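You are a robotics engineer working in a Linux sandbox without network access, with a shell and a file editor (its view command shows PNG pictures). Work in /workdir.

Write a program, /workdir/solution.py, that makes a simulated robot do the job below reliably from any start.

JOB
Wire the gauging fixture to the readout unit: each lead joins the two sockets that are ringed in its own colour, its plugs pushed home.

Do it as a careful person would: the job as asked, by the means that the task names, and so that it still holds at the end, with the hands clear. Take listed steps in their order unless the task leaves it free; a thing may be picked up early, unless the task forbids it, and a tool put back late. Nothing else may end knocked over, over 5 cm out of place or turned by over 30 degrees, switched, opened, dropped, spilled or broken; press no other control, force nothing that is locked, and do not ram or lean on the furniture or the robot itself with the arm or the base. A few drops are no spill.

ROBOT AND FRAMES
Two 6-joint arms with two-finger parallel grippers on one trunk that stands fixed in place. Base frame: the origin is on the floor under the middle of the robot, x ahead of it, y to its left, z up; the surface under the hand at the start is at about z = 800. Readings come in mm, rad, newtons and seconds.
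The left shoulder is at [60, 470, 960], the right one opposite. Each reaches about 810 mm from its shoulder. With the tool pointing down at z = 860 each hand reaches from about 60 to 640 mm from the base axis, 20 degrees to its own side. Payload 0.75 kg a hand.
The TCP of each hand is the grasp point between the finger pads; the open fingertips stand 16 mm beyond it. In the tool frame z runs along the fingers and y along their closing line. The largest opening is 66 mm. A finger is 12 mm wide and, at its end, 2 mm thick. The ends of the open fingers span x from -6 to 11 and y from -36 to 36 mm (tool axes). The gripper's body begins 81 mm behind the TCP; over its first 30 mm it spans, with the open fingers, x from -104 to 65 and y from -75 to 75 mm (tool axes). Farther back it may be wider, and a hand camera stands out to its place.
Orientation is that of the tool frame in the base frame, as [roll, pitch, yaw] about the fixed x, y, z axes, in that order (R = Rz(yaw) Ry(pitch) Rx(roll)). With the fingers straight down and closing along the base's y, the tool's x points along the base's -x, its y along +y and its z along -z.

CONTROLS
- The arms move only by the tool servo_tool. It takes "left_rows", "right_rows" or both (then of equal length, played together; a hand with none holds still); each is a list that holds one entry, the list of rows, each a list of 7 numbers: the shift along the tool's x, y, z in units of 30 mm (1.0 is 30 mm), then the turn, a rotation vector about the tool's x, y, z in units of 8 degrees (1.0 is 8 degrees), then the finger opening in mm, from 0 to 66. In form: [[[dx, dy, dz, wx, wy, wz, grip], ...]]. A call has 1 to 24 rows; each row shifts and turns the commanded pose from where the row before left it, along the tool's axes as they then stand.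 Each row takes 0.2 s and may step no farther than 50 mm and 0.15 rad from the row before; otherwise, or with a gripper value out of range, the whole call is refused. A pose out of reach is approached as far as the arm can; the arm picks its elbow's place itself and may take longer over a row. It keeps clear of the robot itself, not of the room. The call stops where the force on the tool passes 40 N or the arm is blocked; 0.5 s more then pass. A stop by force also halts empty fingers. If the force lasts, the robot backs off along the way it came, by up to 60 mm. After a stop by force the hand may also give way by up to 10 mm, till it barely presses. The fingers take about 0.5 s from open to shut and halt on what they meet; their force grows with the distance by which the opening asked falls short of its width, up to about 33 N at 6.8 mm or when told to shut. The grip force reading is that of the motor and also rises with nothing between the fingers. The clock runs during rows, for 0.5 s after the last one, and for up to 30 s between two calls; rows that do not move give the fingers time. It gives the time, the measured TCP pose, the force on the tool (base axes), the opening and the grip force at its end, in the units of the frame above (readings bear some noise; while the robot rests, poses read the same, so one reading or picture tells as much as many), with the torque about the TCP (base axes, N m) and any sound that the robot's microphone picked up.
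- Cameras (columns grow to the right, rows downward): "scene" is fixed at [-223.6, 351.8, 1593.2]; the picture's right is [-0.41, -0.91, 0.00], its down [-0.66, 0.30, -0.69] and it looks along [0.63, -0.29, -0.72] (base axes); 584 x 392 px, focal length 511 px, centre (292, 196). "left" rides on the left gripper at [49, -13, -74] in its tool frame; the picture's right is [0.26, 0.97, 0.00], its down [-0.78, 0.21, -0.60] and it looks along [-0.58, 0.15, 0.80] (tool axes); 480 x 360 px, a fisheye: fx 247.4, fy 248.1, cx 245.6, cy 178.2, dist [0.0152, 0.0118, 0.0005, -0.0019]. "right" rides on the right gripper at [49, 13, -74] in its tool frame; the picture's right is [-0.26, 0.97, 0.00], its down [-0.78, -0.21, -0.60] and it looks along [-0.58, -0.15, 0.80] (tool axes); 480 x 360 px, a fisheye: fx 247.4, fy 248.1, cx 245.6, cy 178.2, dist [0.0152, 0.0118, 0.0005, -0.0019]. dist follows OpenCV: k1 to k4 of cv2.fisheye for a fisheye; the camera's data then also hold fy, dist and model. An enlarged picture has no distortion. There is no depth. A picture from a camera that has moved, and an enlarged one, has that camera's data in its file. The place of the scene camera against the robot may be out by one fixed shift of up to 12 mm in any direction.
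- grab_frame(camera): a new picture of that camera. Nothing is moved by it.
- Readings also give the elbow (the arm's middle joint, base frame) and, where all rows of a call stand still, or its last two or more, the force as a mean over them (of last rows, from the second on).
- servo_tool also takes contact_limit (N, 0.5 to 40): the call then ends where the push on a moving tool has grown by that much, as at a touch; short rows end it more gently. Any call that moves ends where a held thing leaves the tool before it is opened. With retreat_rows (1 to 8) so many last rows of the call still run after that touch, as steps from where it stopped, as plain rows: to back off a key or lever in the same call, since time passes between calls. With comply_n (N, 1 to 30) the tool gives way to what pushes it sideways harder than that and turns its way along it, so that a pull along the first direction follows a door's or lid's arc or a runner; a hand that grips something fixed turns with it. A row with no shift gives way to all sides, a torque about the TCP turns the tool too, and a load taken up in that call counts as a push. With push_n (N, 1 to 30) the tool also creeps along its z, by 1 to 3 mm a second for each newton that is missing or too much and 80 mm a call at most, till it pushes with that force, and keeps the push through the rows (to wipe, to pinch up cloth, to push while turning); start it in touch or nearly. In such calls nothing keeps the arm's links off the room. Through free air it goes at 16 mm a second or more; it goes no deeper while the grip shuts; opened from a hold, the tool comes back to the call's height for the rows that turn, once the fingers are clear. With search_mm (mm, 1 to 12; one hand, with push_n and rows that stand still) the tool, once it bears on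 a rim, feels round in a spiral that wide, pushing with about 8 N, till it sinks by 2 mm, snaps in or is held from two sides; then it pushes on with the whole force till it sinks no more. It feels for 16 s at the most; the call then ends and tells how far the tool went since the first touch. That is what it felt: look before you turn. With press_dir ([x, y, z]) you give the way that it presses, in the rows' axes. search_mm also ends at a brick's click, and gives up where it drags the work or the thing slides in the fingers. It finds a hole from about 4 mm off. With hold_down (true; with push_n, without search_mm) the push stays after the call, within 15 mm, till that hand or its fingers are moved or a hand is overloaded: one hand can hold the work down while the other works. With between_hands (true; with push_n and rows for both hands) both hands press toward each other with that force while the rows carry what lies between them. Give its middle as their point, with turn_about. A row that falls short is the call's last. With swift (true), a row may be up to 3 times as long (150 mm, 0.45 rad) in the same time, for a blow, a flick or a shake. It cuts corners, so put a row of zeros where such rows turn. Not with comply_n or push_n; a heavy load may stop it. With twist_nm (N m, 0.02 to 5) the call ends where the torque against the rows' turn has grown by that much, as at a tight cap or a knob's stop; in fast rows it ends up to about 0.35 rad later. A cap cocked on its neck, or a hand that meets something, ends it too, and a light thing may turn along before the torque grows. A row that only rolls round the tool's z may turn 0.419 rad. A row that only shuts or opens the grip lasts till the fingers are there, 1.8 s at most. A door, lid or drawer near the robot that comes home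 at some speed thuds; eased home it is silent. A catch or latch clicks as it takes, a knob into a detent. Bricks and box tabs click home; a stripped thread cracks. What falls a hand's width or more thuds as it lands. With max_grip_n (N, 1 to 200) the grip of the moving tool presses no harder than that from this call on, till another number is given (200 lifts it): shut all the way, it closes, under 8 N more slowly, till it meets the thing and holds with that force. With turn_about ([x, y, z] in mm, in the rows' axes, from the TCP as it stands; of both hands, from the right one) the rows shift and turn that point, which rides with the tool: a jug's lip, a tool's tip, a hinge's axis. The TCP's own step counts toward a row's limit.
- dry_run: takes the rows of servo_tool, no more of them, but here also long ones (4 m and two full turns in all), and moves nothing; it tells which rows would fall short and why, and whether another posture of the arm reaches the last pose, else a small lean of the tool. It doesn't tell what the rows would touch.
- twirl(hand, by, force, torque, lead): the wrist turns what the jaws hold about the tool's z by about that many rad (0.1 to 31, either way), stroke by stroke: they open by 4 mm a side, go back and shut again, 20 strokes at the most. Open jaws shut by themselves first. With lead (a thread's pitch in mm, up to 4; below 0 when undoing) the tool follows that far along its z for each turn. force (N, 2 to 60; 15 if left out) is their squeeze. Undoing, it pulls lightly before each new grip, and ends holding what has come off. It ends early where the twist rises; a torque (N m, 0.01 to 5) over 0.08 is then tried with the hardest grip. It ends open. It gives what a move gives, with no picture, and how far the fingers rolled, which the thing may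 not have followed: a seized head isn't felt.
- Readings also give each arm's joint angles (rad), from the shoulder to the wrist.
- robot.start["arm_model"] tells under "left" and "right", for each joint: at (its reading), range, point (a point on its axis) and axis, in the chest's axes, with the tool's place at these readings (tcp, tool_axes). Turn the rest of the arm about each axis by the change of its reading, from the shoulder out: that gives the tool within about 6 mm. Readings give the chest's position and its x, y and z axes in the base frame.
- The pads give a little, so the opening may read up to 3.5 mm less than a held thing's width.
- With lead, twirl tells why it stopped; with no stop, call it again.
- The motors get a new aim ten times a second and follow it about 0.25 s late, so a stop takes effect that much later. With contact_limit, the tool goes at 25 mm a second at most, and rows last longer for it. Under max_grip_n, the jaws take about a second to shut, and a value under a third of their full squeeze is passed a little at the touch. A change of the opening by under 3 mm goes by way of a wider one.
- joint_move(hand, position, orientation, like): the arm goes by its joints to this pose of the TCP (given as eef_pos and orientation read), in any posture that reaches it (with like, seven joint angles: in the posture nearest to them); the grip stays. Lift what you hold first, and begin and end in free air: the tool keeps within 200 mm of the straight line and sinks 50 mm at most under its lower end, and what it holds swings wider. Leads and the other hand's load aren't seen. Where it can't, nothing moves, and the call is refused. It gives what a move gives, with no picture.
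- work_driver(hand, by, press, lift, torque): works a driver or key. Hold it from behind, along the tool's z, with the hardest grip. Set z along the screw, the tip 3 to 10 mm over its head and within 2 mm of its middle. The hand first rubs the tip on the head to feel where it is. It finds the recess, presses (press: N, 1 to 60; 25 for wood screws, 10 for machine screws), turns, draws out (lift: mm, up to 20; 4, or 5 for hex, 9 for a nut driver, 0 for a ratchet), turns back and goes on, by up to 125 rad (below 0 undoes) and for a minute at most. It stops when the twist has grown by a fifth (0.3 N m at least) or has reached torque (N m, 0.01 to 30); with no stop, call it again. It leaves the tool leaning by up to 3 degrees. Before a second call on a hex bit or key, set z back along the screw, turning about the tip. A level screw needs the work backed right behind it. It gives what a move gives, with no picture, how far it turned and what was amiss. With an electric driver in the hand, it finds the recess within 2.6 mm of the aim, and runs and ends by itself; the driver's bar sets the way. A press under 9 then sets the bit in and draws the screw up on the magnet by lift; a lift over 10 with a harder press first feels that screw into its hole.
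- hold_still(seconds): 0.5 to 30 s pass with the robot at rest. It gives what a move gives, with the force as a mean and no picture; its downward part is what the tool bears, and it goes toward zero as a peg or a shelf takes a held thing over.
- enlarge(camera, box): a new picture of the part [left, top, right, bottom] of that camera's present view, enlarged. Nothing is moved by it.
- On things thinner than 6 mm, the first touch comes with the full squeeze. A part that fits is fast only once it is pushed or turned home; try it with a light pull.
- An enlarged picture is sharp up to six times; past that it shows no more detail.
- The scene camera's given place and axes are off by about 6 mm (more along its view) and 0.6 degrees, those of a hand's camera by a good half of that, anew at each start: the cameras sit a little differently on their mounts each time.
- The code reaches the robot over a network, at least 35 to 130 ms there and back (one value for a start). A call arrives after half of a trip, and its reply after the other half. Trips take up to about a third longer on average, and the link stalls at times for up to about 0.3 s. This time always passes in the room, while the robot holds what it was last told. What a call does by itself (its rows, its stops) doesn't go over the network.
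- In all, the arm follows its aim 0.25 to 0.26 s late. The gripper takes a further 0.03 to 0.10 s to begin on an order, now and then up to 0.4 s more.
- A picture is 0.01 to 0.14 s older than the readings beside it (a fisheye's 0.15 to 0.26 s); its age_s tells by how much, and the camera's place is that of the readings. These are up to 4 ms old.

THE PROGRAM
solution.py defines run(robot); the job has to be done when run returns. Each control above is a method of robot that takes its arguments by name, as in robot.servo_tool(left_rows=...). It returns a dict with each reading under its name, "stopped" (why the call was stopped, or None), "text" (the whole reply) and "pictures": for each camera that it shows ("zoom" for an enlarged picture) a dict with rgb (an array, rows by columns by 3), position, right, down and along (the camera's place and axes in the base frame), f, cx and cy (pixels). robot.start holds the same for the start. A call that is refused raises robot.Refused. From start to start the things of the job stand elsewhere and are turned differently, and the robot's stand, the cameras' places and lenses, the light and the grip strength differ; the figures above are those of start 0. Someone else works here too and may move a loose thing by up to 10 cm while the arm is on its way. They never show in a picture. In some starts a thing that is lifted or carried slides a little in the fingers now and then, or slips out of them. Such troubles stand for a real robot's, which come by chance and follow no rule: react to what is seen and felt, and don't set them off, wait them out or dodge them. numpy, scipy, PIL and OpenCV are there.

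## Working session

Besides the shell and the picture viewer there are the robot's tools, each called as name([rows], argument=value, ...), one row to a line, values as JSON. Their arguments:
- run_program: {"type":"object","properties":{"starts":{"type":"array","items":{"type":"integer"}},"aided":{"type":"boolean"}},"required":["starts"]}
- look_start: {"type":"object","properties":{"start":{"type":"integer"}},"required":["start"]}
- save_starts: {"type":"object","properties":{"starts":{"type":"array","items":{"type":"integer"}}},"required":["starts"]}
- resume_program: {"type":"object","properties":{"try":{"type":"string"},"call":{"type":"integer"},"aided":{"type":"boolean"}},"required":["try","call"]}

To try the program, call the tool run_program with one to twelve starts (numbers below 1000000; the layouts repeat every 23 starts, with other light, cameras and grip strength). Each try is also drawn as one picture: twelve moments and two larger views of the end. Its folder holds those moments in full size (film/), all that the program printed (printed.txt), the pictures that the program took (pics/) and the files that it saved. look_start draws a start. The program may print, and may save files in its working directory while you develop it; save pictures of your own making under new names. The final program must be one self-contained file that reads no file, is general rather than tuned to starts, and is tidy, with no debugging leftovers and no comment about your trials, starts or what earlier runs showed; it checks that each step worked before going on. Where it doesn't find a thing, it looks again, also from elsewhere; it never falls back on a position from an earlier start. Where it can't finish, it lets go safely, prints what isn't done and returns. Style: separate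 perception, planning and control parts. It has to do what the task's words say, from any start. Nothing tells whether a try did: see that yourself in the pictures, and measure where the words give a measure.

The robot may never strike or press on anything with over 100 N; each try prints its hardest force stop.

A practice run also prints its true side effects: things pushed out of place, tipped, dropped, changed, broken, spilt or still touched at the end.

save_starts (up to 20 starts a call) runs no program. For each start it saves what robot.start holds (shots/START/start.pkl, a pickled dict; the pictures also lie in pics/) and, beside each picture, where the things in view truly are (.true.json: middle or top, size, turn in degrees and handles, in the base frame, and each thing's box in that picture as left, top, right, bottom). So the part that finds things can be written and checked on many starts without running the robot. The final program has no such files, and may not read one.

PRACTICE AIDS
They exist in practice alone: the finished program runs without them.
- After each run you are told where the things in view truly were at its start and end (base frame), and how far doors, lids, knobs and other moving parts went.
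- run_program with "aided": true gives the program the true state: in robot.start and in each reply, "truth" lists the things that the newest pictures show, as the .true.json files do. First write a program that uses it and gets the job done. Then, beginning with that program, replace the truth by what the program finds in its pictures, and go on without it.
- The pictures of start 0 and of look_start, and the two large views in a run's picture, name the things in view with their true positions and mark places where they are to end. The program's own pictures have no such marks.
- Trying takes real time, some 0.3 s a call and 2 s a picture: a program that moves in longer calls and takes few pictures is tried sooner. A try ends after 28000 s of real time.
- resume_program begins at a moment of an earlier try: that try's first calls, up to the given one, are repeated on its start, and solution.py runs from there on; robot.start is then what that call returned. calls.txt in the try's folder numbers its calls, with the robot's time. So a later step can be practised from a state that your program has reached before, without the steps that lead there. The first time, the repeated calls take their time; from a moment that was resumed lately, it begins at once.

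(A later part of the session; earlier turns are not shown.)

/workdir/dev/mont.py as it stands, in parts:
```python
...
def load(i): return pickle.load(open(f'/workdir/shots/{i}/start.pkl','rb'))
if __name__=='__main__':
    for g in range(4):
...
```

```bash
cd /workdir/runs/004_start0; ls . pics film; cut -c1-420 printed.txt | head -90; cat calls.txt | head -30
```

```text
.:
calls.txt
film
film.png
pics
printed.txt
solution.py

film:
00_0s.png
01_0s.png
02_5s.png
03_5s.png
04_5s.png
05_11s.png
06_11s.png
07_15s.png
08_15s.png
09_15s.png
10_15s.png
11_15s.png

pics:
000_left.json
000_left.png
000_right.json
000_right.png
000_scene.json
000_scene.png
002_left.json
002_left.png
003_zoom.json
003_zoom.png
005_left.json
005_left.png
006_zoom.json
006_zoom.png
008_left.json
008_left.png
010_zoom.json
010_zoom.png
021_right.json
021_right.png
022_zoom.json
022_zoom.png
024_right.json
024_right.png
025_zoom.json
025_zoom.png
026_scene.json
026_scene.png
027_zoom.json
027_zoom.png
028_zoom.json
028_zoom.png
/workdir/runs/004_start0 ['.link', 'solution.py', 'printed.txt', 'pics'] True 2
['Refused', 'start']
dict_keys(['stopped', 'text', 't', 'left_eef_pos', 'left_orientation', 'left_force', 'left_ft_torque', 'left_width', 'left_grasp_force', 'left_joint angles', 'left_elbow', 'right_eef_pos', 'right_orientation', 'right_force', 'right_ft_torque', 'right_width', 'right_grasp_force', 'right_joint angles', 'right_elbow', 'chest position', 'chest axes', 'truth', 'pictures', 'arm_model'])
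go left [400. 250. 960.] err [-0.2 -1.7  5.9] [-0.49 -0.4   0.09] [-0.5, -0.8, 1.6] 1.4 real 0.82 []
t: 1.4
left_eef_pos: [399.8, 248.3, 965.9]
left_orientation: [-3.133, 0.007, -3.14]
left_force: [-0.5, -0.8, 1.6]
left_ft_torque: [0.06, 0.01, 0.09]
left_width: 66.0
left_grasp_force: 0.0
left_joint angles: [0.576, 0.187, 0.0, 1.648, 0.003, 1.297, 0.576]
left_elbow: [156.0, 407.9, 1244.0]
right_eef_pos: [286.6, -20.1, 1034.8]
right_orientation: [-3.118, -0.012, -3.135]
right_force: [-1.1, -0.7, -1.0]
right_ft_torque: [0.04, -0.04, -0.04]
right_width: 66.0
right_grasp_force: 0.0
right_joint angles: [1.103, 0.581, 0.0, 0.801, 0.002, 1.785, 1.096]
right_elbow: [156.0, -279.0, 1178.0]
left joints allow a turn about the tool's z of: [3.491, -2.443]
chest position: [0.1, 0.0, 960.1]
chest axes: [[1.0, 0.0, 0.0], [0.0, 1.0, 0.0], [0.0, 0.0, 1.0]]
pic left None 1.4 None {'left': {'position': array([ 352.2,  235.9, 1039.5]), 'right': array([-0.2573,  0.9663, -0.0107]), 'down': array([0.7712, 0.212 , 0.6003]), 'along': array([ 0.5823,  0.1462, -0.7997]), 'f': 247.4, 'cx': 245.6, 'cy': 178.2, 'fy': 248.1, 'dist': array([ 0.0152,  0.0118,  0.0005, -0.0019]), 'model': 'fisheye', 'age_s': 0.166, 'rgb': (360, 480, 3)}}
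taken dict_keys(['stopped', 'text', 'taken', 'truth', 'pictures'])
pic left [160, 60, 320, 180] 1.09 None {'zoom': {'position': array([ 352.2,  235.9, 1039.4]), 'right': array([-0.2572,  0.9663, -0.0109]), 'down': array([0.7712, 0.212 , 0.6003]), 'along': array([ 0.5824,  0.146 , -0.7997]), 'f': 663.2, 'cx': 257.9, 'cy': 415.0, 'age_s': 0.156, 'rgb': (480, 480, 3)}}
2.68 times; it has an f, cx and cy of its own dict_keys(['stopped', 'text', '2.68 times; it has an f, cx and cy of its own', 'truth', 'pictures'])
go left [400. 250. 960.] err [ 0.  -1.9  5.1] [-0.49 -0.4   0.03] [0.1, 0.3, 2.4] 2.8 real 0.65 []
pic left None 1.18 None {'left': {'position': array([ 352.2,  236. , 1039.2]), 'right': array([-0.2571,  0.9663, -0.0102]), 'down': array([0.7715, 0.2116, 0.6001]), 'along': array([ 0.582 ,  0.1465, -0.7999]), 'f': 247.4, 'cx': 245.6, 'cy': 178.2, 'fy': 248.1, 'dist': array([ 0.0152,  0.0118,  0.0005, -0.0019]), 'model': 'fisheye', 'age_s': 0.171, 'rgb': (360, 480, 3)}}
pic left [180, 100, 300, 190] 0.82 None {'zoom': {'position': array([ 352.2,  236. , 1039.2]), 'right': array([-0.2571,  0.9663, -0.0101]), 'down': array([0.7715, 0.2116, 0.6   ]), 'along': array([ 0.582 ,  0.1465, -0.7999]), 'f': 938.7, 'cx': 263.0, 'cy': 373.3, 'age_s': 0.161, 'rgb': (480, 480, 3)}}
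go left [300. 370. 870.] err [ 0.9 -3.3 -0.2] [-0.09  0.23 -0.02] [4.6, -2.6, -1.0] 5.0 real 1.06 []
pic left None 1.47 None {'left': {'position': array([253.4, 354.5, 944.1]), 'right': array([-0.257 ,  0.9664, -0.0021]), 'down': array([0.7772, 0.208 , 0.5938]), 'along': array([ 0.5743,  0.151 , -0.8046]), 'f': 247.4, 'cx': 245.6, 'cy': 178.2, 'fy': 248.1, 'dist': array([ 0.0152,  0.0118,  0.0005, -0.0019]), 'model': 'fisheye', 'age_s': 0.172, 'rgb': (360, 480, 3)}}
pic left [120, 20, 360, 200] 1.04 None {'zoom': {'position': array([253.3, 354.5, 944.1]), 'right': array([-0.257 ,  0.9664, -0.0023]), 'down': array([0.777 , 0.2081, 0.594 ]), 'along': array([ 0.5746,  0.1509, -0.8044]), 'f': 392.2, 'cx': 253.1, 'cy': 380.0, 'age_s': 0.172, 'rgb': (480, 480, 3)}}
go left [301. 370. 870.] err [-0.2 -3.3 -0.4] [-0.21  0.   -0.02] [3.3, -2.3, -0.8] 6.0 real 0.47 []
go left [302. 370. 870.] err [-1.2 -2.3 -0.4] [-0.21  0.11 -0.02] [0.5, -1.0, -2.3] 6.7 real 0.48 []
go left [303. 370. 870.] err [-2.2 -2.3 -0.4] [-0.21  0.11 -0.02] [-1.4, -0.9, -1.8] 7.5 real 0.46 []
go left [304. 370. 870.] err [-3.  -2.4 -0.3] [-0.21  0.11 -0.02] [-3.5, 0.4, 0.4] 8.3 real 0.48 []
go left [302. 370. 870.] err [-0.9 -2.4 -0.3] [-0.21  0.   -0.02] [1.1, -1.7, -0.4] 9.1 real 0.53 []
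go left [300. 370. 870.] err [ 1.2 -2.4 -0.3] [-0.21  0.   -0.02] [2.4, -1.3, -0.8] 9.9 real 0.48 []
go left [298. 370. 870.] err [ 2.  -1.8 -0.8] [-0.21  0.11 -0.02] [5.7, -1.6, -1.2] 10.7 real 0.47 []
go left [296. 370. 870.] err [ 2.1 -1.4 -0.5] [-0.21  0.11 -0.02] [5.3, -0.8, -1.8] 11.5 real 0.99 []
go right [300. -20. 900.] err [0.3 1.7 6.8] [ 0.97 -0.02 -0.33] [0.9, 1.3, 2.3] 13.1 real 0.93 []
pic right None 1.87 None {'right': {'position': array([219.4,  -5.9, 938.9]), 'right': array([0.2121, 0.9635, 0.1639]), 'down': array([ 0.2892, -0.222 ,  0.9312]), 'along': array([ 0.9335, -0.1501, -0.3256]), 'f': 247.4, 'cx': 245.6, 'cy': 178.2, 'fy': 248.1, 'dist': array([ 0.0152,  0.0118,  0.0005, -0.0019]), 'model': 'fisheye', 'age_s': 0.168, 'rgb': (360, 480, 3)}}
pic right [120, 20, 360, 200] 1.11 None {'zoom': {'position': array([219.6,  -6. , 938.8]), 'right': array([0.2109, 0.9637, 0.164 ]), 'down': array([ 0.2878, -0.2214,  0.9317]), 'along': array([ 0.9342, -0.1492, -0.324 ]), 'f': 392.2, 'cx': 253.1, 'cy': 380.0, 'age_s': 0.178, 'rgb': (480, 480, 3)}}
go right [350. -20. 850.] err [-2.5 -1.3  2.9] [ 0.07 -0.12 -0.27] [-3.9, -8.3, 1.5] 14.5 real 0.69 []
pic right None 1.14 None {'right': {'position': array([266. ,  -7.9, 884.6]), 'right': array([0.2114, 0.9662, 0.148 ]), 'down': array([ 0.2919, -0.2069,  0.9338]), 'along': array([ 0.9327, -0.1542, -0.3258]), 'f': 247.4, 'cx': 245.6, 'cy': 178.2, 'fy': 248.1, 'dist': array([ 0.0152,  0.0118,  0.0005, -0.0019]), 'model': 'fisheye', 'age_s': 0.173, 'rgb': (360, 480, 3)}}
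pic right [120, 60, 360, 240] 0.96 None {'zoom': {'position': array([266. ,  -7.8, 884.5]), 'right': array([0.2112, 0.9662, 0.1481]), 'down': array([ 0.2919, -0.2069,  0.9338]), 'along': array([ 0.9328, -0.154 , -0.3258]), 'f': 421.2, 'cx': 252.9, 'cy': 300.1, 'age_s': 0.173, 'rgb': (480, 480, 3)}}
pic scene None 0.71 None {'scene': {'position': array([-223.6,  351.8, 1593.2]), 'right': array([-0.4124, -0.911 ,  0.    ]), 'down': array([-0.655 ,  0.2965, -0.695 ]), 'along': array([ 0.6332, -0.2866, -0.719 ]), 'f': 511.3, 'cx': 292.0, 'cy': 196.0, 'age_s': 0.067, 'rgb': (392, 584, 3)}}
pic scene [140, 200, 260, 290] 0.7 None {'zoom': {'position': array([-223.6,  351.8, 1593.2]), 'right': array([-0.4124, -0.911 ,  0.    ]), 'down': array([-0.655 ,  0.2965, -0.695 ]), 'along': array([ 0.6332, -0.2866, -0.719 ]), 'f': 2226.8, 'cx': 692.7, 'cy': -17.4, 'age_s': 0.091, 'rgb': (392, 584, 3)}}
pic scene [270, 150, 400, 240] 0.68 None {'zoom': {'position': array([-223.6,  351.8, 1593.2]), 'right': array([-0.4124, -0.911 ,  0.    ]), 'down': array([-0.655 ,  0.2965, -0.695 ]), 'along': array([ 0.6332, -0.2866, -0.719 ]), 'f': 2226.8, 'cx': 104.7, 'cy': 200.4, 'age_s': 0.058, 'rgb': (392, 584, 3)}}
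1 1.4 s servo_tool
2 1.5 s grab_frame
3 1.6 s enlarge
4 2.8 s servo_tool
5 2.9 s grab_frame
6 3.0 s enlarge
7 5.0 s servo_tool
8 5.0 s grab_frame
9 5.1 s enlarge
10 6.0 s servo_tool
11 6.7 s servo_tool
12 7.5 s servo_tool
13 8.3 s servo_tool
14 9.1 s servo_tool
15 9.9 s servo_tool
16 10.7 s servo_tool
17 11.5 s servo_tool
18 13.1 s servo_tool
19 13.2 s grab_frame
20 13.3 s enlarge
21 14.5 s servo_tool
22 14.6 s grab_frame
23 14.7 s enlarge
24 14.8 s grab_frame
25 14.8 s enlarge
26 14.9 s enlarge
```

```bash
cd /workdir; cat > dev/m.py <<'E'
"""montage: m.py out cols files..."""
import sys, cv2, numpy as np, os
def montage(ims, cols, out=None, labels=None, scale=1.0):
    h=max(i.shape[0] for i in ims); w=max(i.shape[1] for i in ims)
    rows=(len(ims)+cols-1)//cols
    M=np.zeros((rows*h,cols*w,3),np.uint8)
    for k,i in enumerate(ims):
        i=i.copy()
        if i.ndim==2: i=cv2.cvtColor(i,cv2.COLOR_GRAY2BGR)
        if labels: 
            cv2.putText(i,str(labels[k]),(4,16),0,0.5,(0,0,0),3); cv2.putText(i,str(labels[k]),(4,16),0,0.5,(0,255,255),1)
        M[k//cols*h:k//cols*h+i.shape[0],k%cols*w:k%cols*w+i.shape[1]]=i
    if scale!=1: M=cv2.resize(M,None,fx=scale,fy=scale,interpolation=cv2.INTER_AREA if scale<1 else cv2.INTER_CUBIC)
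    if out: cv2.imwrite(out,M)
    return M
if __name__=='__main__':
    fs=sys.argv[3:]
    montage([cv2.imread(f) for f in fs],int(sys.argv[2]),sys.argv[1],[os.path.basename(f)[:-4] for f in fs],float(os.environ.get('S',1)))
E
cd runs/004_start0/pics; python3 /workdir/dev/m.py /workdir/view/a.png 3 002_left.png 003_zoom.png 006_zoom.png 008_left.png 010_zoom.png 005_left.png;  python3 /workdir/dev/m.py /workdir/view/b.png 3 021_right.png 022_zoom.png 027_zoom.png 024_right.png 025_zoom.png 028_zoom.png
```

```text
(no output)
```

View /workdir/view/a.png

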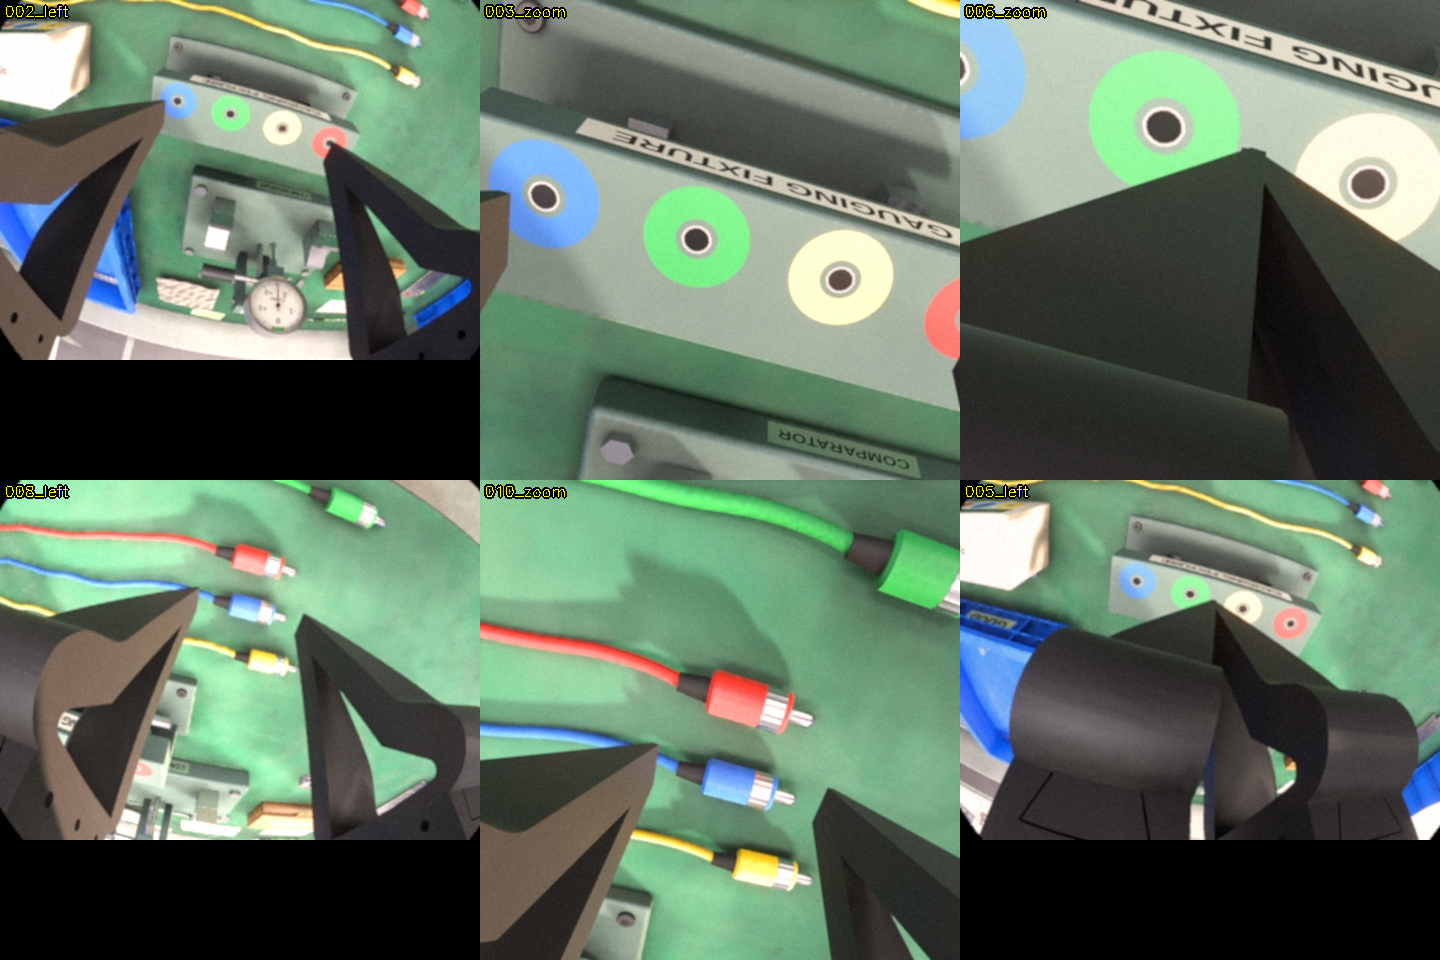

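View /workdir/view/b.png

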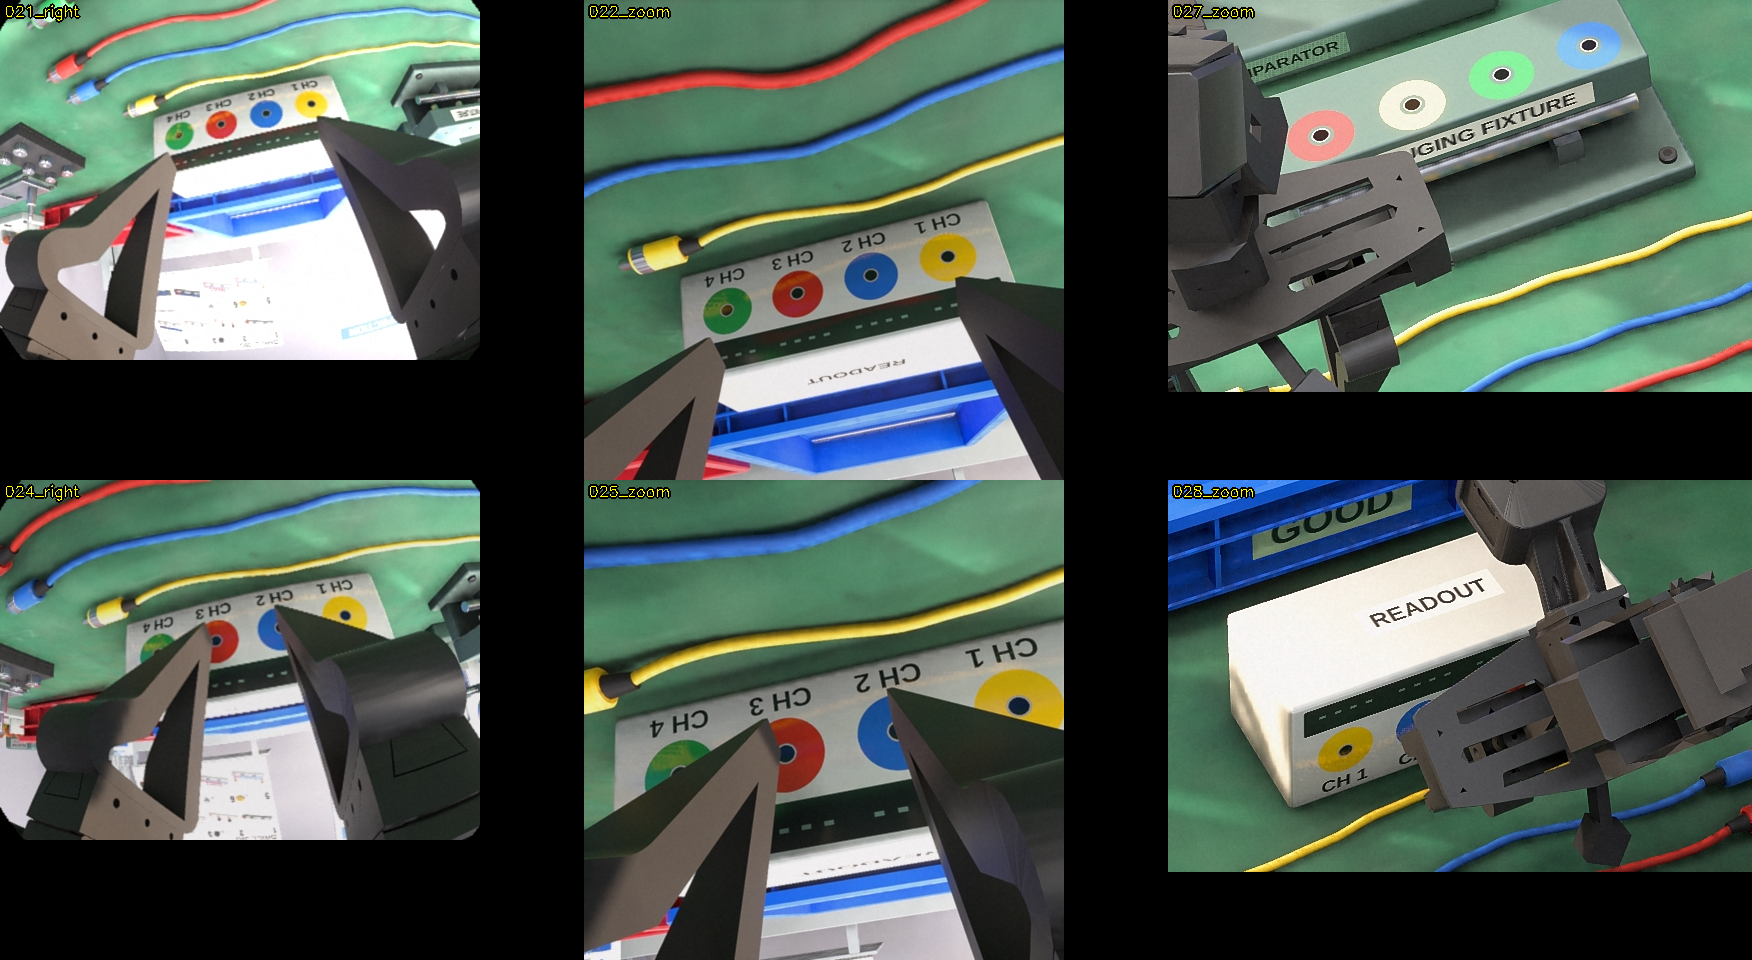

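```bash
cd /workdir; df -h . | tail -1; du -sh runs/004_start0; pip list 2>/dev/null | head -40; which gcc g++; cat > dev/kin0.py <<'E'
import numpy as np
from scipy.spatial.transform import Rotation as Rot
J=[0,1,3,4,5,6]
def rot(v): return Rot.from_rotvec(v).as_matrix()
def logr(R): return Rot.from_matrix(R).as_rotvec()
def T_(R,p):
    T=np.eye(4);T[:3,:3]=R;T[:3,3]=p;return T
def pose(r,h):
    return T_(Rot.from_euler('xyz',r[h+'_orientation']).as_matrix(),r[h+'_eef_pos'])
class Kin:
    def __init__(s,start,h):
        m=start['arm_model'][h]
        s.q0=np.array(m['at'])[J]; s.rng=np.array(m['range'])[J]
        c=np.array([0,0,960.])
        s.pt=np.array(m['point'])[J]+c; s.ax=np.array(m['axis'])[J]; s.ax/=np.linalg.norm(s.ax,axis=1)[:,None]
        s.T0=T_(Rot.from_matrix(np.array(m['tool_axes']).T).as_matrix(),np.array(m['tcp'])+c)
    def fk(s,q,full=False):
        T=np.eye(4);A=[];P=[]
        for j in range(6):
            A.append(T[:3,:3]@s.ax[j]);P.append(T[:3,:3]@s.pt[j]+T[:3,3])
            R=rot(s.ax[j]*(q[j]-s.q0[j])); T=T@T_(R,s.pt[j]-R@s.pt[j])
        T=T@s.T0
        return (T,np.array(A),np.array(P)) if full else T
    def jac(s,q):
        T,A,P=s.fk(q,True)
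        return T,np.vstack([np.cross(A,T[:3,3]-P).T,A.T])
    def ik(s,G,q):
        q=np.array(q,float);W=np.array([1,1,1,200,200,200.])
        for i in range(80):
            T,Jm=s.jac(q)
            e=np.r_[G[:3,3]-T[:3,3],logr(G[:3,:3]@T[:3,:3].T)]*W
            if np.linalg.norm(e)<1e-3: break
            Jw=Jm*W[:,None]
            d=np.linalg.solve(Jw.T@Jw+25*np.eye(6),Jw.T@e)
            q+=d*min(1,0.3/np.abs(d).max())
            q=np.clip(q,s.rng[:,0],s.rng[:,1])
        return q,np.linalg.norm(e)
def toolR(yaw,a,flipB=True):
    """plug heading yaw (deg); lean a"""
    R=Rot.from_euler('z',yaw,degrees=True).as_matrix()@Rot.from_euler('y',-a,degrees=True).as_matrix()
    return R@(np.diag([1.,-1,-1]) if flipB else np.diag([-1.,1,-1]))
E
cat > /tmp/t.py <<'E'
import sys; sys.path.insert(0,'/workdir/dev')
from kin0 import *; from mont import load
np.set_printoptions(precision=2,suppress=True,linewidth=160)
s=load(0)
for h in ('left','right'):
    k=Kin(s,h)
    for i in range(1,6):
        o=load(i); T=k.fk(np.array(o['arm_model'][h]['at'])[J]); P=pose(o,h)
        print(h,i,T[:3,3]-P[:3,3],np.degrees(logr(T[:3,:3]@P[:3,:3].T)))
    T,A,P=k.fk(np.zeros(6),True); print(T,A,P)
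kl,kr=Kin(s,'left'),Kin(s,'right')
for name,k,R,ps in [('pickL',kl,toolR(90,25),[(250,400,806),(250,150,806),(480,440,806),(450,150,806)]),
   ('pickR',kr,toolR(-90,25),[(250,-90,806),(250,-375,806),(450,-100,806),(450,-375,806)]),
   ('insR',kr,toolR(0,25),[(390,60,827),(390,-270,827),(490,0,827),(490,-270,827)]),
   ('insL45',kl,toolR(-45,65,False),[(430,330,875),(430,80,875),(540,80,875),(540,300,875)]),
   ('insL0',kl,toolR(0,65,False),[(430,330,875),(430,80,875),(540,80,875),(540,300,875)]),
   ('insL70',kl,toolR(-70,65,False),[(430,330,875),(430,80,875),(540,80,875),(540,300,875)])]:
    for p in ps:
        G=T_(R,np.array(p)-R[:,2]*14); q,e=k.ik(G,k.q0); print(name,p,q,round(e,2))
E
python3 /tmp/t.py
```

```text
/dev/vda        252G  1.4G   80G   2% /
9.8M	runs/004_start0
left 1 [0.14 0.04 0.12] [-0.01 -0.07  0.02]
left 2 [ 0.   -0.19  0.11] [ 0.04  0.04 -0.05]
left 3 [ 0.04  0.12 -0.18] [0.03 0.   0.02]
left 4 [-0.06  0.27  0.02] [0.04 0.   0.05]
left 5 [-0.03 -0.05  0.08] [ 0.    0.   -0.02]
[[   1.      0.     -0.    119.41]
 [  -0.      1.     -0.    470.05]
 [   0.      0.      1.   1759.63]
 [   0.      0.      0.      1.  ]] [[ 0.  0. -1.]
 [-0.  1.  0.]
 [-0.  1. -0.]
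 [ 0. -0. -1.]
 [-0.  1.  0.]
 [ 0.  0. -1.]] [[  60.    470.    911.9 ]
 [  60.    470.    960.  ]
 [ 119.61  469.99 1259.96]
 [ 119.59  470.   1459.9 ]
 [ 119.53  469.96 1559.89]
 [ 119.51  470.   1664.71]]
right 1 [ 0.13  0.05 -0.  ] [ 0.06 -0.03 -0.05]
right 2 [-0.   -0.   -0.21] [-0.04 -0.04  0.02]
right 3 [0.12 0.   0.23] [-0.02 -0.03  0.05]
right 4 [-0.11  0.07  0.22] [-0.05  0.03  0.02]
right 5 [-0.1   0.01  0.32] [0.07 0.07 0.03]
[[   1.     -0.     -0.    119.45]
 [   0.      1.     -0.   -470.06]
 [   0.      0.      1.   1759.61]
 [   0.      0.      0.      1.  ]] [[ 0.  0.  1.]
 [-0.  1.  0.]
 [-0.  1. -0.]
 [-0. -0.  1.]
 [-0.  1.  0.]
 [-0. -0.  1.]] [[  60.   -470.    912.  ]
 [  60.   -470.    960.  ]
 [ 119.57 -470.02 1260.02]
 [ 119.54 -470.02 1459.98]
 [ 119.57 -470.02 1559.95]
 [ 119.52 -470.   1664.68]]
pickL (250, 400, 806) [ 0.7   0.1   2.48 -0.42  0.9  -0.55] 0.0
pickL (250, 150, 806) [ 1.14  0.57  1.64 -0.18  1.33 -0.35] 0.0
pickL (480, 440, 806) [ 0.28  0.53  1.72 -0.48  1.07 -1.02] 0.0
pickL (450, 150, 806) [ 0.81  0.95  0.91 -0.3   1.6  -0.72] 0.0
pickR (250, -90, 806) [ 1.19  0.73  1.34 -0.16  1.48 -0.34] 0.0
pickR (250, -375, 806) [ 0.77  0.13  2.42 -0.38  0.94 -0.51] 0.0
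pickR (450, -100, 806) [ 0.87  1.22  0.33 -0.29  1.9  -0.75] 12.35
pickR (450, -375, 806) [ 0.44  0.52  1.74 -0.44  1.12 -0.89] 0.0
insR (390, 60, 827) [ 1.15  1.22  0.03 -0.43  1.97 -2.21] 109.93
insR (390, -270, 827) [ 0.7   0.18  2.23 -0.65  0.47 -1.9 ] 0.0
insR (490, 0, 827) [ 0.94  1.    0.75 -0.38  1.16 -2.08] 0.0
insR (490, -270, 827) [ 0.53  0.38  1.9  -0.45  0.52 -2.26] 0.0
insL45 (430, 330, 875) [ 0.01  0.2   2.55  2.18  0.88 -2.79] 0.0
insL45 (430, 80, 875) [ 0.83  0.41  2.13  0.07 -0.53 -0.05] 0.0
insL45 (540, 80, 875) [ 0.64  0.58  1.78 -0.38 -0.37  0.29] 0.0
insL45 (540, 300, 875) [ 0.1   0.41  2.13  2.09  0.73 -2.57] 0.0
insL0 (430, 330, 875) [ 0.67  0.18  2.58 -2.3   0.85  2.83] 0.0
insL0 (430, 80, 875) [ 1.15  0.59  1.77 -1.53  0.97  2.24] 0.0
insL0 (540, 80, 875) [ 0.94  0.73  1.49 -1.55  0.82  2.06] 0.0
insL0 (540, 300, 875) [ 0.54  0.38  2.17 -2.3   0.67  2.67] 0.0
insL70 (430, 330, 875) [-0.14  0.33  2.28  1.51  1.09 -2.55] 0.0
insL70 (430, 80, 875) [ 0.6   0.46  2.03  2.12  0.67 -2.53] 0.0
insL70 (540, 80, 875) [ 0.47  0.67  1.6   1.73  0.68 -2.15] 0.0
insL70 (540, 300, 875) [-0.03  0.55  1.83  1.48  1.04 -2.29] 0.0which: no gcc in (/usr/local/sbin:/usr/local/bin:/usr/sbin:/usr/bin:/sbin:/bin)
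which: no g++ in (/usr/local/sbin:/usr/local/bin:/usr/sbin:/usr/bin:/sbin:/bin)
```

```bash
cd /workdir; cat > dev/rec.py <<'E'
import pickle, cv2, numpy as np, time
class Rec:
    """records every reply (pictures as jpg-free png) for offline work"""
    def __init__(s,robot):
        s._r=robot; s.start=robot.start; s.Refused=robot.Refused; s._f=open('log.pkl','wb'); s._n=0
        s._dump('start',{},robot.start)
    def _dump(s,name,kw,r):
        d=dict(r)
        if d.get('pictures'):
            d['pictures']={c:{**p,'rgb':cv2.imencode('.png',np.ascontiguousarray(p['rgb']))[1]} for c,p in d['pictures'].items()}
        pickle.dump((s._n,name,kw,d),s._f); s._f.flush(); s._n+=1
    def note(s,tag,data):
        pickle.dump((s._n-1,'note',{'tag':tag},data),s._f); s._f.flush()
    def __getattr__(s,name):
        f=getattr(s._r,name)
        def g(**kw):
            r=f(**kw); s._dump(name,kw,r); return r
        return g
def read(path,decode=True):
    out=[]
    with open(path,'rb') as f:
        while True:
            try: e=pickle.load(f)
            except (EOFError,pickle.UnpicklingError): break
            if decode and e[1]!='note':
                for p in (e[3].get('pictures') or {}).values(): p['rgb']=cv2.imdecode(p['rgb'],1)
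            out.append(e)
    return out
E
cat > solution.py <<'E'
import sys; sys.path.insert(0,'/workdir/dev')
from kin0 import *
from rec import Rec
def run(robot):
    robot=Rec(robot)
    rng=np.random.default_rng(1)
    r=robot.start
    K={h:Kin(r,h) for h in ('left','right')}
    def jm(h,q):
        T=K[h].fk(q)
        like=[float(x) for x in np.insert(q,2,0)]
        try:
            r=robot.joint_move(hand=h,position=[float(x) for x in T[:3,3]],orientation=[float(x) for x in Rot.from_matrix(T[:3,:3]).as_euler('xyz')],like=like)
        except robot.Refused as e:
            print('refused',e); return None
        print(h,r['t'],r['stopped'],(np.array(r[h+'_joint angles'])[J]-q).round(3))
        return r
    park={'left':K['left'].ik(T_(toolR(0,0,False),[330,560,1080]),K['left'].q0)[0],'right':K['right'].ik(T_(toolR(0,0,False),[330,-560,1080]),K['right'].q0)[0]}
    jm('right',park['right'])
    for h in ('left','right'):
        k=K[h]; Q=[]
        while len(Q)<45:
            q=np.array([rng.uniform(0.1,1.25),rng.uniform(-0.3,0.9),rng.uniform(0.5,2.4),rng.uniform(-1.2,1.2),rng.uniform(-0.6,1.9),rng.uniform(-2.6,1.2)])
            T=k.fk(q); p=T[:3,3]; R=T[:3,:3]
            pts=np.array([[x,y,-85] for x in(-104,65) for y in (-75,75)]+[[0,0,16]])@R.T+p
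            if pts[:,2].min()<915 or p[2]>1060 or pts[:,0].max()>540 or p[0]<220 or R[2,2]>-0.3: continue
            cam=p+R@[49,0,-74]; d=R@np.array([-0.35,0,0.93])
            if d[2]>-0.3: continue
            hit=cam+d*(820-cam[2])/d[2]
            if not(300<hit[0]<480 and -100<hit[1]<330): continue
            Q.append(q)
        cur=k.q0
        while Q:
            i=int(np.argmin([np.linalg.norm(q-cur) for q in Q])); cur=Q.pop(i)
            if jm(h,cur) is None: continue
            robot.hold_still(seconds=0.5)
            robot.grab_frame(camera=h)
        jm(h,k.q0); jm(h,park[h])
E
```

```text
(no output)
```

run_program(starts=[0,23], aided=true)

```text
start 0: the program ran to its end; ended at 241 s after 275 calls; force stops 0; side effects: none; picture: runs/005_start0/film.png
truly, at the start (base frame, mm): green lead middle [251.0, 151.0, 802.0]; green plug middle [247.0, 400.0, 806.0], turned 0.0 degrees; green plug middle [248.0, -97.0, 806.0], turned -180.0 degrees; red lead middle [295.0, 120.0, 803.0]; red plug middle [292.0, 364.0, 806.0], turned 0.0 degrees; red plug middle [292.0, -124.0, 806.0], turned 180.0 degrees; blue lead middle [325.0, 120.0, 803.0]; blue plug middle [321.0, 369.0, 806.0], turned 0.0 degrees; blue plug middle [321.0, -129.0, 806.0], turned 180.0 degrees; yellow lead middle [364.0, 147.0, 803.0]; yellow plug middle [357.0, 390.0, 806.0], turned 1.0 degrees; yellow plug middle [364.0, -97.0, 806.0], turned -179.0 degrees; dial arm middle [588.0, 316.0, 925.0], turned to -0.0 degrees (shut 0.0, open 100.0); drill bush middle [334.0, -240.0, 815.0], turned -90.0 degrees; drill bush middle [370.0, -240.0, 815.0], turned -90.0 degrees; drill bush middle [406.0, -240.0, 815.0], turned -90.0 degrees
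truly, at the end (base frame, mm): green lead middle [251.0, 151.0, 802.0]; green plug middle [247.0, 400.0, 806.0], turned 0.0 degrees; green plug middle [248.0, -97.0, 806.0], turned -180.0 degrees; red lead middle [295.0, 120.0, 803.0]; red plug middle [292.0, 364.0, 806.0], turned 0.0 degrees; red plug middle [292.0, -124.0, 806.0], turned 180.0 degrees; blue lead middle [325.0, 120.0, 803.0]; blue plug middle [321.0, 369.0, 806.0], turned 0.0 degrees; blue plug middle [321.0, -129.0, 806.0], turned 180.0 degrees; yellow lead middle [364.0, 147.0, 803.0]; yellow plug middle [357.0, 390.0, 806.0], turned 1.0 degrees; yellow plug middle [364.0, -97.0, 806.0], turned -179.0 degrees; shaft blank middle [274.0, -480.0, 819.0], turned 90.0 degrees; bush plate middle [338.0, -480.0, 806.0], turned -88.0 degrees; vee block middle [332.0, -685.0, 815.0], turned -12.0 degrees; 8 mm GO ring gauge middle [535.0, 515.0, 805.0], turned -103.0 degrees
truly, parts that move: dial arm turns from 0 (shut) to 100 (open) degrees: -0 at the start, -0 to -0 on the way, -0 at the end; dial needle turns from 0 (shut) to 576 (open) degrees: -0.1 at the start, -0.1 to -0.1 on the way, -0.1 at the end; dial plunger slides from 0 (shut) to 8 (open) mm: -0 at the start, -0 to -0 on the way, -0 at the end
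ight 138.6 None [-0.003  0.038  0.004 -0.007  0.004  0.   ]
right 141.2 None [ 0.002  0.029  0.002 -0.001 -0.002  0.005]
right 143.5 None [ 0.001  0.03   0.015 -0.008  0.004 -0.007]
right 146.0 None [-0.001  0.014  0.001 -0.006  0.009 -0.   ]
right 148.4 None [ 0.003  0.024 -0.    -0.006  0.    -0.009]
right 151.2 None [-0.006  0.018  0.003  0.007  0.004  0.002]
right 153.6 None [-0.005  0.003  0.     0.004  0.009 -0.002]
right 156.1 None [ 0.008  0.016  0.022 -0.01  -0.006  0.014]
right 158.6 None [-0.007  0.004  0.02   0.017  0.005 -0.008]
right 161.1 None [ 0.006  0.02  -0.004  0.001  0.015  0.   ]
right 163.7 None [-0.004  0.018  0.001  0.013 -0.    -0.   ]
right 166.4 None [ 0.002  0.003  0.02   0.007 -0.001 -0.012]
right 168.9 None [-0.     0.003  0.021 -0.02   0.004  0.029]
right 171.2 None [ 0.004  0.007  0.     0.005 -0.003  0.008]
right 173.7 None [ 0.008  0.023  0.002 -0.099  0.01   0.098]
right 176.2 None [-0.006  0.004  0.024  0.024 -0.004 -0.025]
right 178.5 None [ 0.004  0.026 -0.    -0.016 -0.     0.004]
right 180.9 None [ 0.003  0.004  0.023  0.    -0.004 -0.01 ]
right 183.1 None [-0.002  0.032 -0.002 -0.     0.005 -0.001]
right 185.4 None [-0.002  0.008 -0.003 -0.006  0.009 -0.011]
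right 187.7 None [-0.002  0.029 -0.006 -0.009  0.006 -0.001]
right 190.1 None [-0.003  0.005  0.018 -0.009  0.006 -0.003]
right 192.6 None [ 0.001  0.027 -0.002 -0.003  0.007 -0.009]
right 195.4 None [-0.005  0.004  0.025 -0.003 -0.007 -0.003]
right 198.0 None [ 0.     0.029  0.004  0.001 -0.007 -0.005]
right 200.7 None [-0.002  0.011  0.016  0.002  0.01   0.005]
right 202.9 None [ 0.008  0.009  0.019 -0.013  0.009 -0.004]
right 205.7 None [-0.004  0.014  0.012  0.009  0.004 -0.008]
right 208.3 None [ 0.     0.015  0.015 -0.001 -0.001  0.016]
right 211.0 None [ 0.002  0.035  0.002 -0.008  0.003  0.009]
right 213.4 None [ 0.002  0.033 -0.005 -0.011  0.008  0.006]
right 215.8 None [-0.002  0.027 -0.004 -0.014  0.004 -0.003]
right 218.2 None [-0.007  0.02  -0.003 -0.009  0.01   0.001]
right 220.7 None [-0.     0.003  0.022  0.006 -0.003 -0.014]
right 223.1 None [-0.007  0.019  0.02   0.008 -0.    -0.011]
right 225.6 None [-0.005  0.007  0.018 -0.011  0.007  0.006]
right 228.5 None [-0.006  0.026  0.001  0.003  0.003 -0.004]
right 231.5 None [-0.004  0.006  0.004  0.007  0.003 -0.005]
right 235.6 None [-0.004  0.007  0.016  0.002  0.002 -0.012]
right 238.6 None [ 0.008  0.009  0.017 -0.006 -0.002  0.004]
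right 241.0 None [ 0.007  0.02  -0.001 -0.003  0.004  0.004]

start 23: the program ran to its end; ended at 232 s after 275 calls; force stops 0; side effects: none; picture: runs/005_start23/film.png
truly, at the start (base frame, mm): green lead middle [251.0, 151.0, 802.0]; green plug middle [247.0, 400.0, 806.0], turned 0.0 degrees; green plug middle [248.0, -97.0, 806.0], turned -180.0 degrees; red lead middle [295.0, 120.0, 803.0]; red plug middle [292.0, 364.0, 806.0], turned 0.0 degrees; red plug middle [292.0, -124.0, 806.0], turned 180.0 degrees; blue lead middle [325.0, 120.0, 803.0]; blue plug middle [321.0, 369.0, 806.0], turned 0.0 degrees; blue plug middle [321.0, -129.0, 806.0], turned 180.0 degrees; yellow lead middle [364.0, 147.0, 803.0]; yellow plug middle [357.0, 390.0, 806.0], turned 1.0 degrees; yellow plug middle [364.0, -97.0, 806.0], turned -179.0 degrees; drill bush middle [334.0, -240.0, 815.0], turned -90.0 degrees; drill bush middle [370.0, -240.0, 815.0], turned -90.0 degrees; drill bush middle [406.0, -240.0, 815.0], turned -90.0 degrees; drill bush middle [334.0, -276.0, 815.0], turned -90.0 degrees
truly, at the end (base frame, mm): green lead middle [251.0, 151.0, 802.0]; green plug middle [247.0, 400.0, 806.0], turned 0.0 degrees; green plug middle [248.0, -97.0, 806.0], turned -180.0 degrees; red lead middle [295.0, 120.0, 803.0]; red plug middle [292.0, 364.0, 806.0], turned 0.0 degrees; red plug middle [292.0, -124.0, 806.0], turned 180.0 degrees; blue lead middle [325.0, 120.0, 803.0]; blue plug middle [321.0, 369.0, 806.0], turned 0.0 degrees; blue plug middle [321.0, -129.0, 806.0], turned 180.0 degrees; yellow lead middle [364.0, 147.0, 803.0]; yellow plug middle [357.0, 390.0, 806.0], turned 1.0 degrees; yellow plug middle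 [364.0, -97.0, 806.0], turned -179.0 degrees; shaft blank middle [274.0, -480.0, 819.0], turned 90.0 degrees; bush plate middle [338.0, -480.0, 806.0], turned -88.0 degrees; vee block middle [332.0, -685.0, 815.0], turned -12.0 degrees; 10 mm GO ring gauge middle [535.0, 595.0, 805.0], turned -78.0 degrees
truly, parts that move: dial arm turns from 0 (shut) to 100 (open) degrees: -0 at the start, -0 to -0 on the way, -0 at the end; dial needle turns from 0 (shut) to 576 (open) degrees: -0.1 at the start, -0.1 to -0.1 on the way, -0.1 at the end; dial plunger slides from 0 (shut) to 8 (open) mm: -0 at the start, -0 to -0 on the way, -0 at the end
002]
right 133.8 None [-0.003  0.041 -0.001 -0.002  0.009 -0.007]
right 136.3 None [ 0.002  0.033 -0.004  0.     0.002  0.007]
right 138.6 None [ 0.003  0.028  0.017 -0.01  -0.    -0.007]
right 141.0 None [-0.004  0.014  0.005  0.005  0.004 -0.009]
right 143.3 None [ 0.002  0.025 -0.001 -0.001  0.002 -0.011]
right 145.9 None [-0.004  0.02   0.005  0.005  0.004  0.009]
right 148.2 None [-0.004  0.003  0.    -0.017  0.011  0.017]
right 150.6 None [ 0.006  0.018  0.02  -0.008 -0.004  0.01 ]
right 153.1 None [-0.003  0.004  0.022  0.     0.005  0.008]
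right 155.4 None [ 0.006  0.022 -0.004  0.008  0.013 -0.011]
right 157.9 None [-0.002  0.018  0.003 -0.021  0.002  0.031]
right 160.5 None [ 0.002  0.003  0.018  0.016  0.002 -0.017]
right 162.9 None [-0.001  0.003  0.022  0.017 -0.001 -0.013]
right 165.2 None [ 0.002  0.007  0.002  0.001 -0.003  0.01 ]
right 167.6 None [ 0.004  0.023  0.004 -0.015  0.004  0.015]
right 170.0 None [-0.001  0.006  0.023 -0.037 -0.002  0.038]
right 172.2 None [ 0.003  0.026  0.002 -0.003 -0.003 -0.008]
right 174.5 None [ 0.006  0.003  0.023 -0.008 -0.003 -0.   ]
right 176.6 None [-0.003  0.029  0.005  0.005 -0.004 -0.01 ]
right 178.8 None [-0.002  0.006  0.003 -0.007  0.004 -0.006]
right 181.0 None [-0.002  0.025 -0.001 -0.005 -0.001 -0.008]
right 183.3 None [-0.001  0.003  0.021 -0.014 -0.001  0.   ]
right 185.6 None [ 0.002  0.027 -0.002 -0.     0.003 -0.007]
right 188.3 None [-0.005  0.007  0.02  -0.003 -0.001 -0.007]
right 190.8 None [ 0.002  0.031  0.002 -0.001 -0.005 -0.003]
right 193.4 None [-0.002  0.009  0.02  -0.003  0.006  0.01 ]
right 195.5 None [ 0.006  0.007  0.022 -0.008  0.006 -0.004]
right 198.2 None [-0.004  0.014  0.01   0.004  0.004 -0.003]
right 200.7 None [-0.001  0.019  0.004  0.01   0.009  0.004]
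right 203.3 None [ 0.002  0.037 -0.001 -0.001  0.005  0.004]
right 205.7 None [ 0.002  0.031 -0.001 -0.009  0.002  0.009]
right 207.9 None [-0.002  0.029 -0.006 -0.017  0.004  0.002]
right 210.2 None [-0.003  0.02  -0.002 -0.014  0.004  0.015]
right 212.7 None [ 0.003  0.003  0.022  0.005 -0.004 -0.007]
right 214.9 None [-0.004  0.021  0.02   0.003 -0.    -0.011]
right 217.4 None [-0.003  0.004  0.027 -0.009 -0.003  0.006]
right 220.2 None [-0.004  0.026  0.001 -0.     0.007  0.001]
right 223.1 None [-0.001  0.006  0.004  0.021  0.009 -0.019]
right 227.1 None [-0.004  0.007  0.018 -0.002 -0.    -0.007]
right 230.1 None [ 0.003  0.01   0.017 -0.001 -0.003  0.003]
right 232.4 None [0.006 0.02  0.    0.    0.006 0.005]
```

```bash
cd /workdir; cat > /tmp/t.py <<'E'
import sys; sys.path.insert(0,'/workdir/dev')
from rec import read; from m import montage
L=read('/workdir/runs/005_start23/log.pkl')
ims=[p['rgb'][:,:,::-1] for e in L if e[1]=='grab_frame' for p in e[3]['pictures'].values()]
montage(ims[::8],4,'/workdir/view/a.png',scale=0.8)
e=[e for e in L if e[1]=='grab_frame'][0]
print([(t['name'],t['centre'],t['box']) for t in e[3]['truth']])
E
python3 /tmp/t.py
```

```text
Traceback (most recent call last):
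  File "/tmp/t.py", line 7, in <module>
    print([(t['name'],t['centre'],t['box']) for t in e[3]['truth']])
                                  ~^^^^^^^
KeyError: 'box'
```

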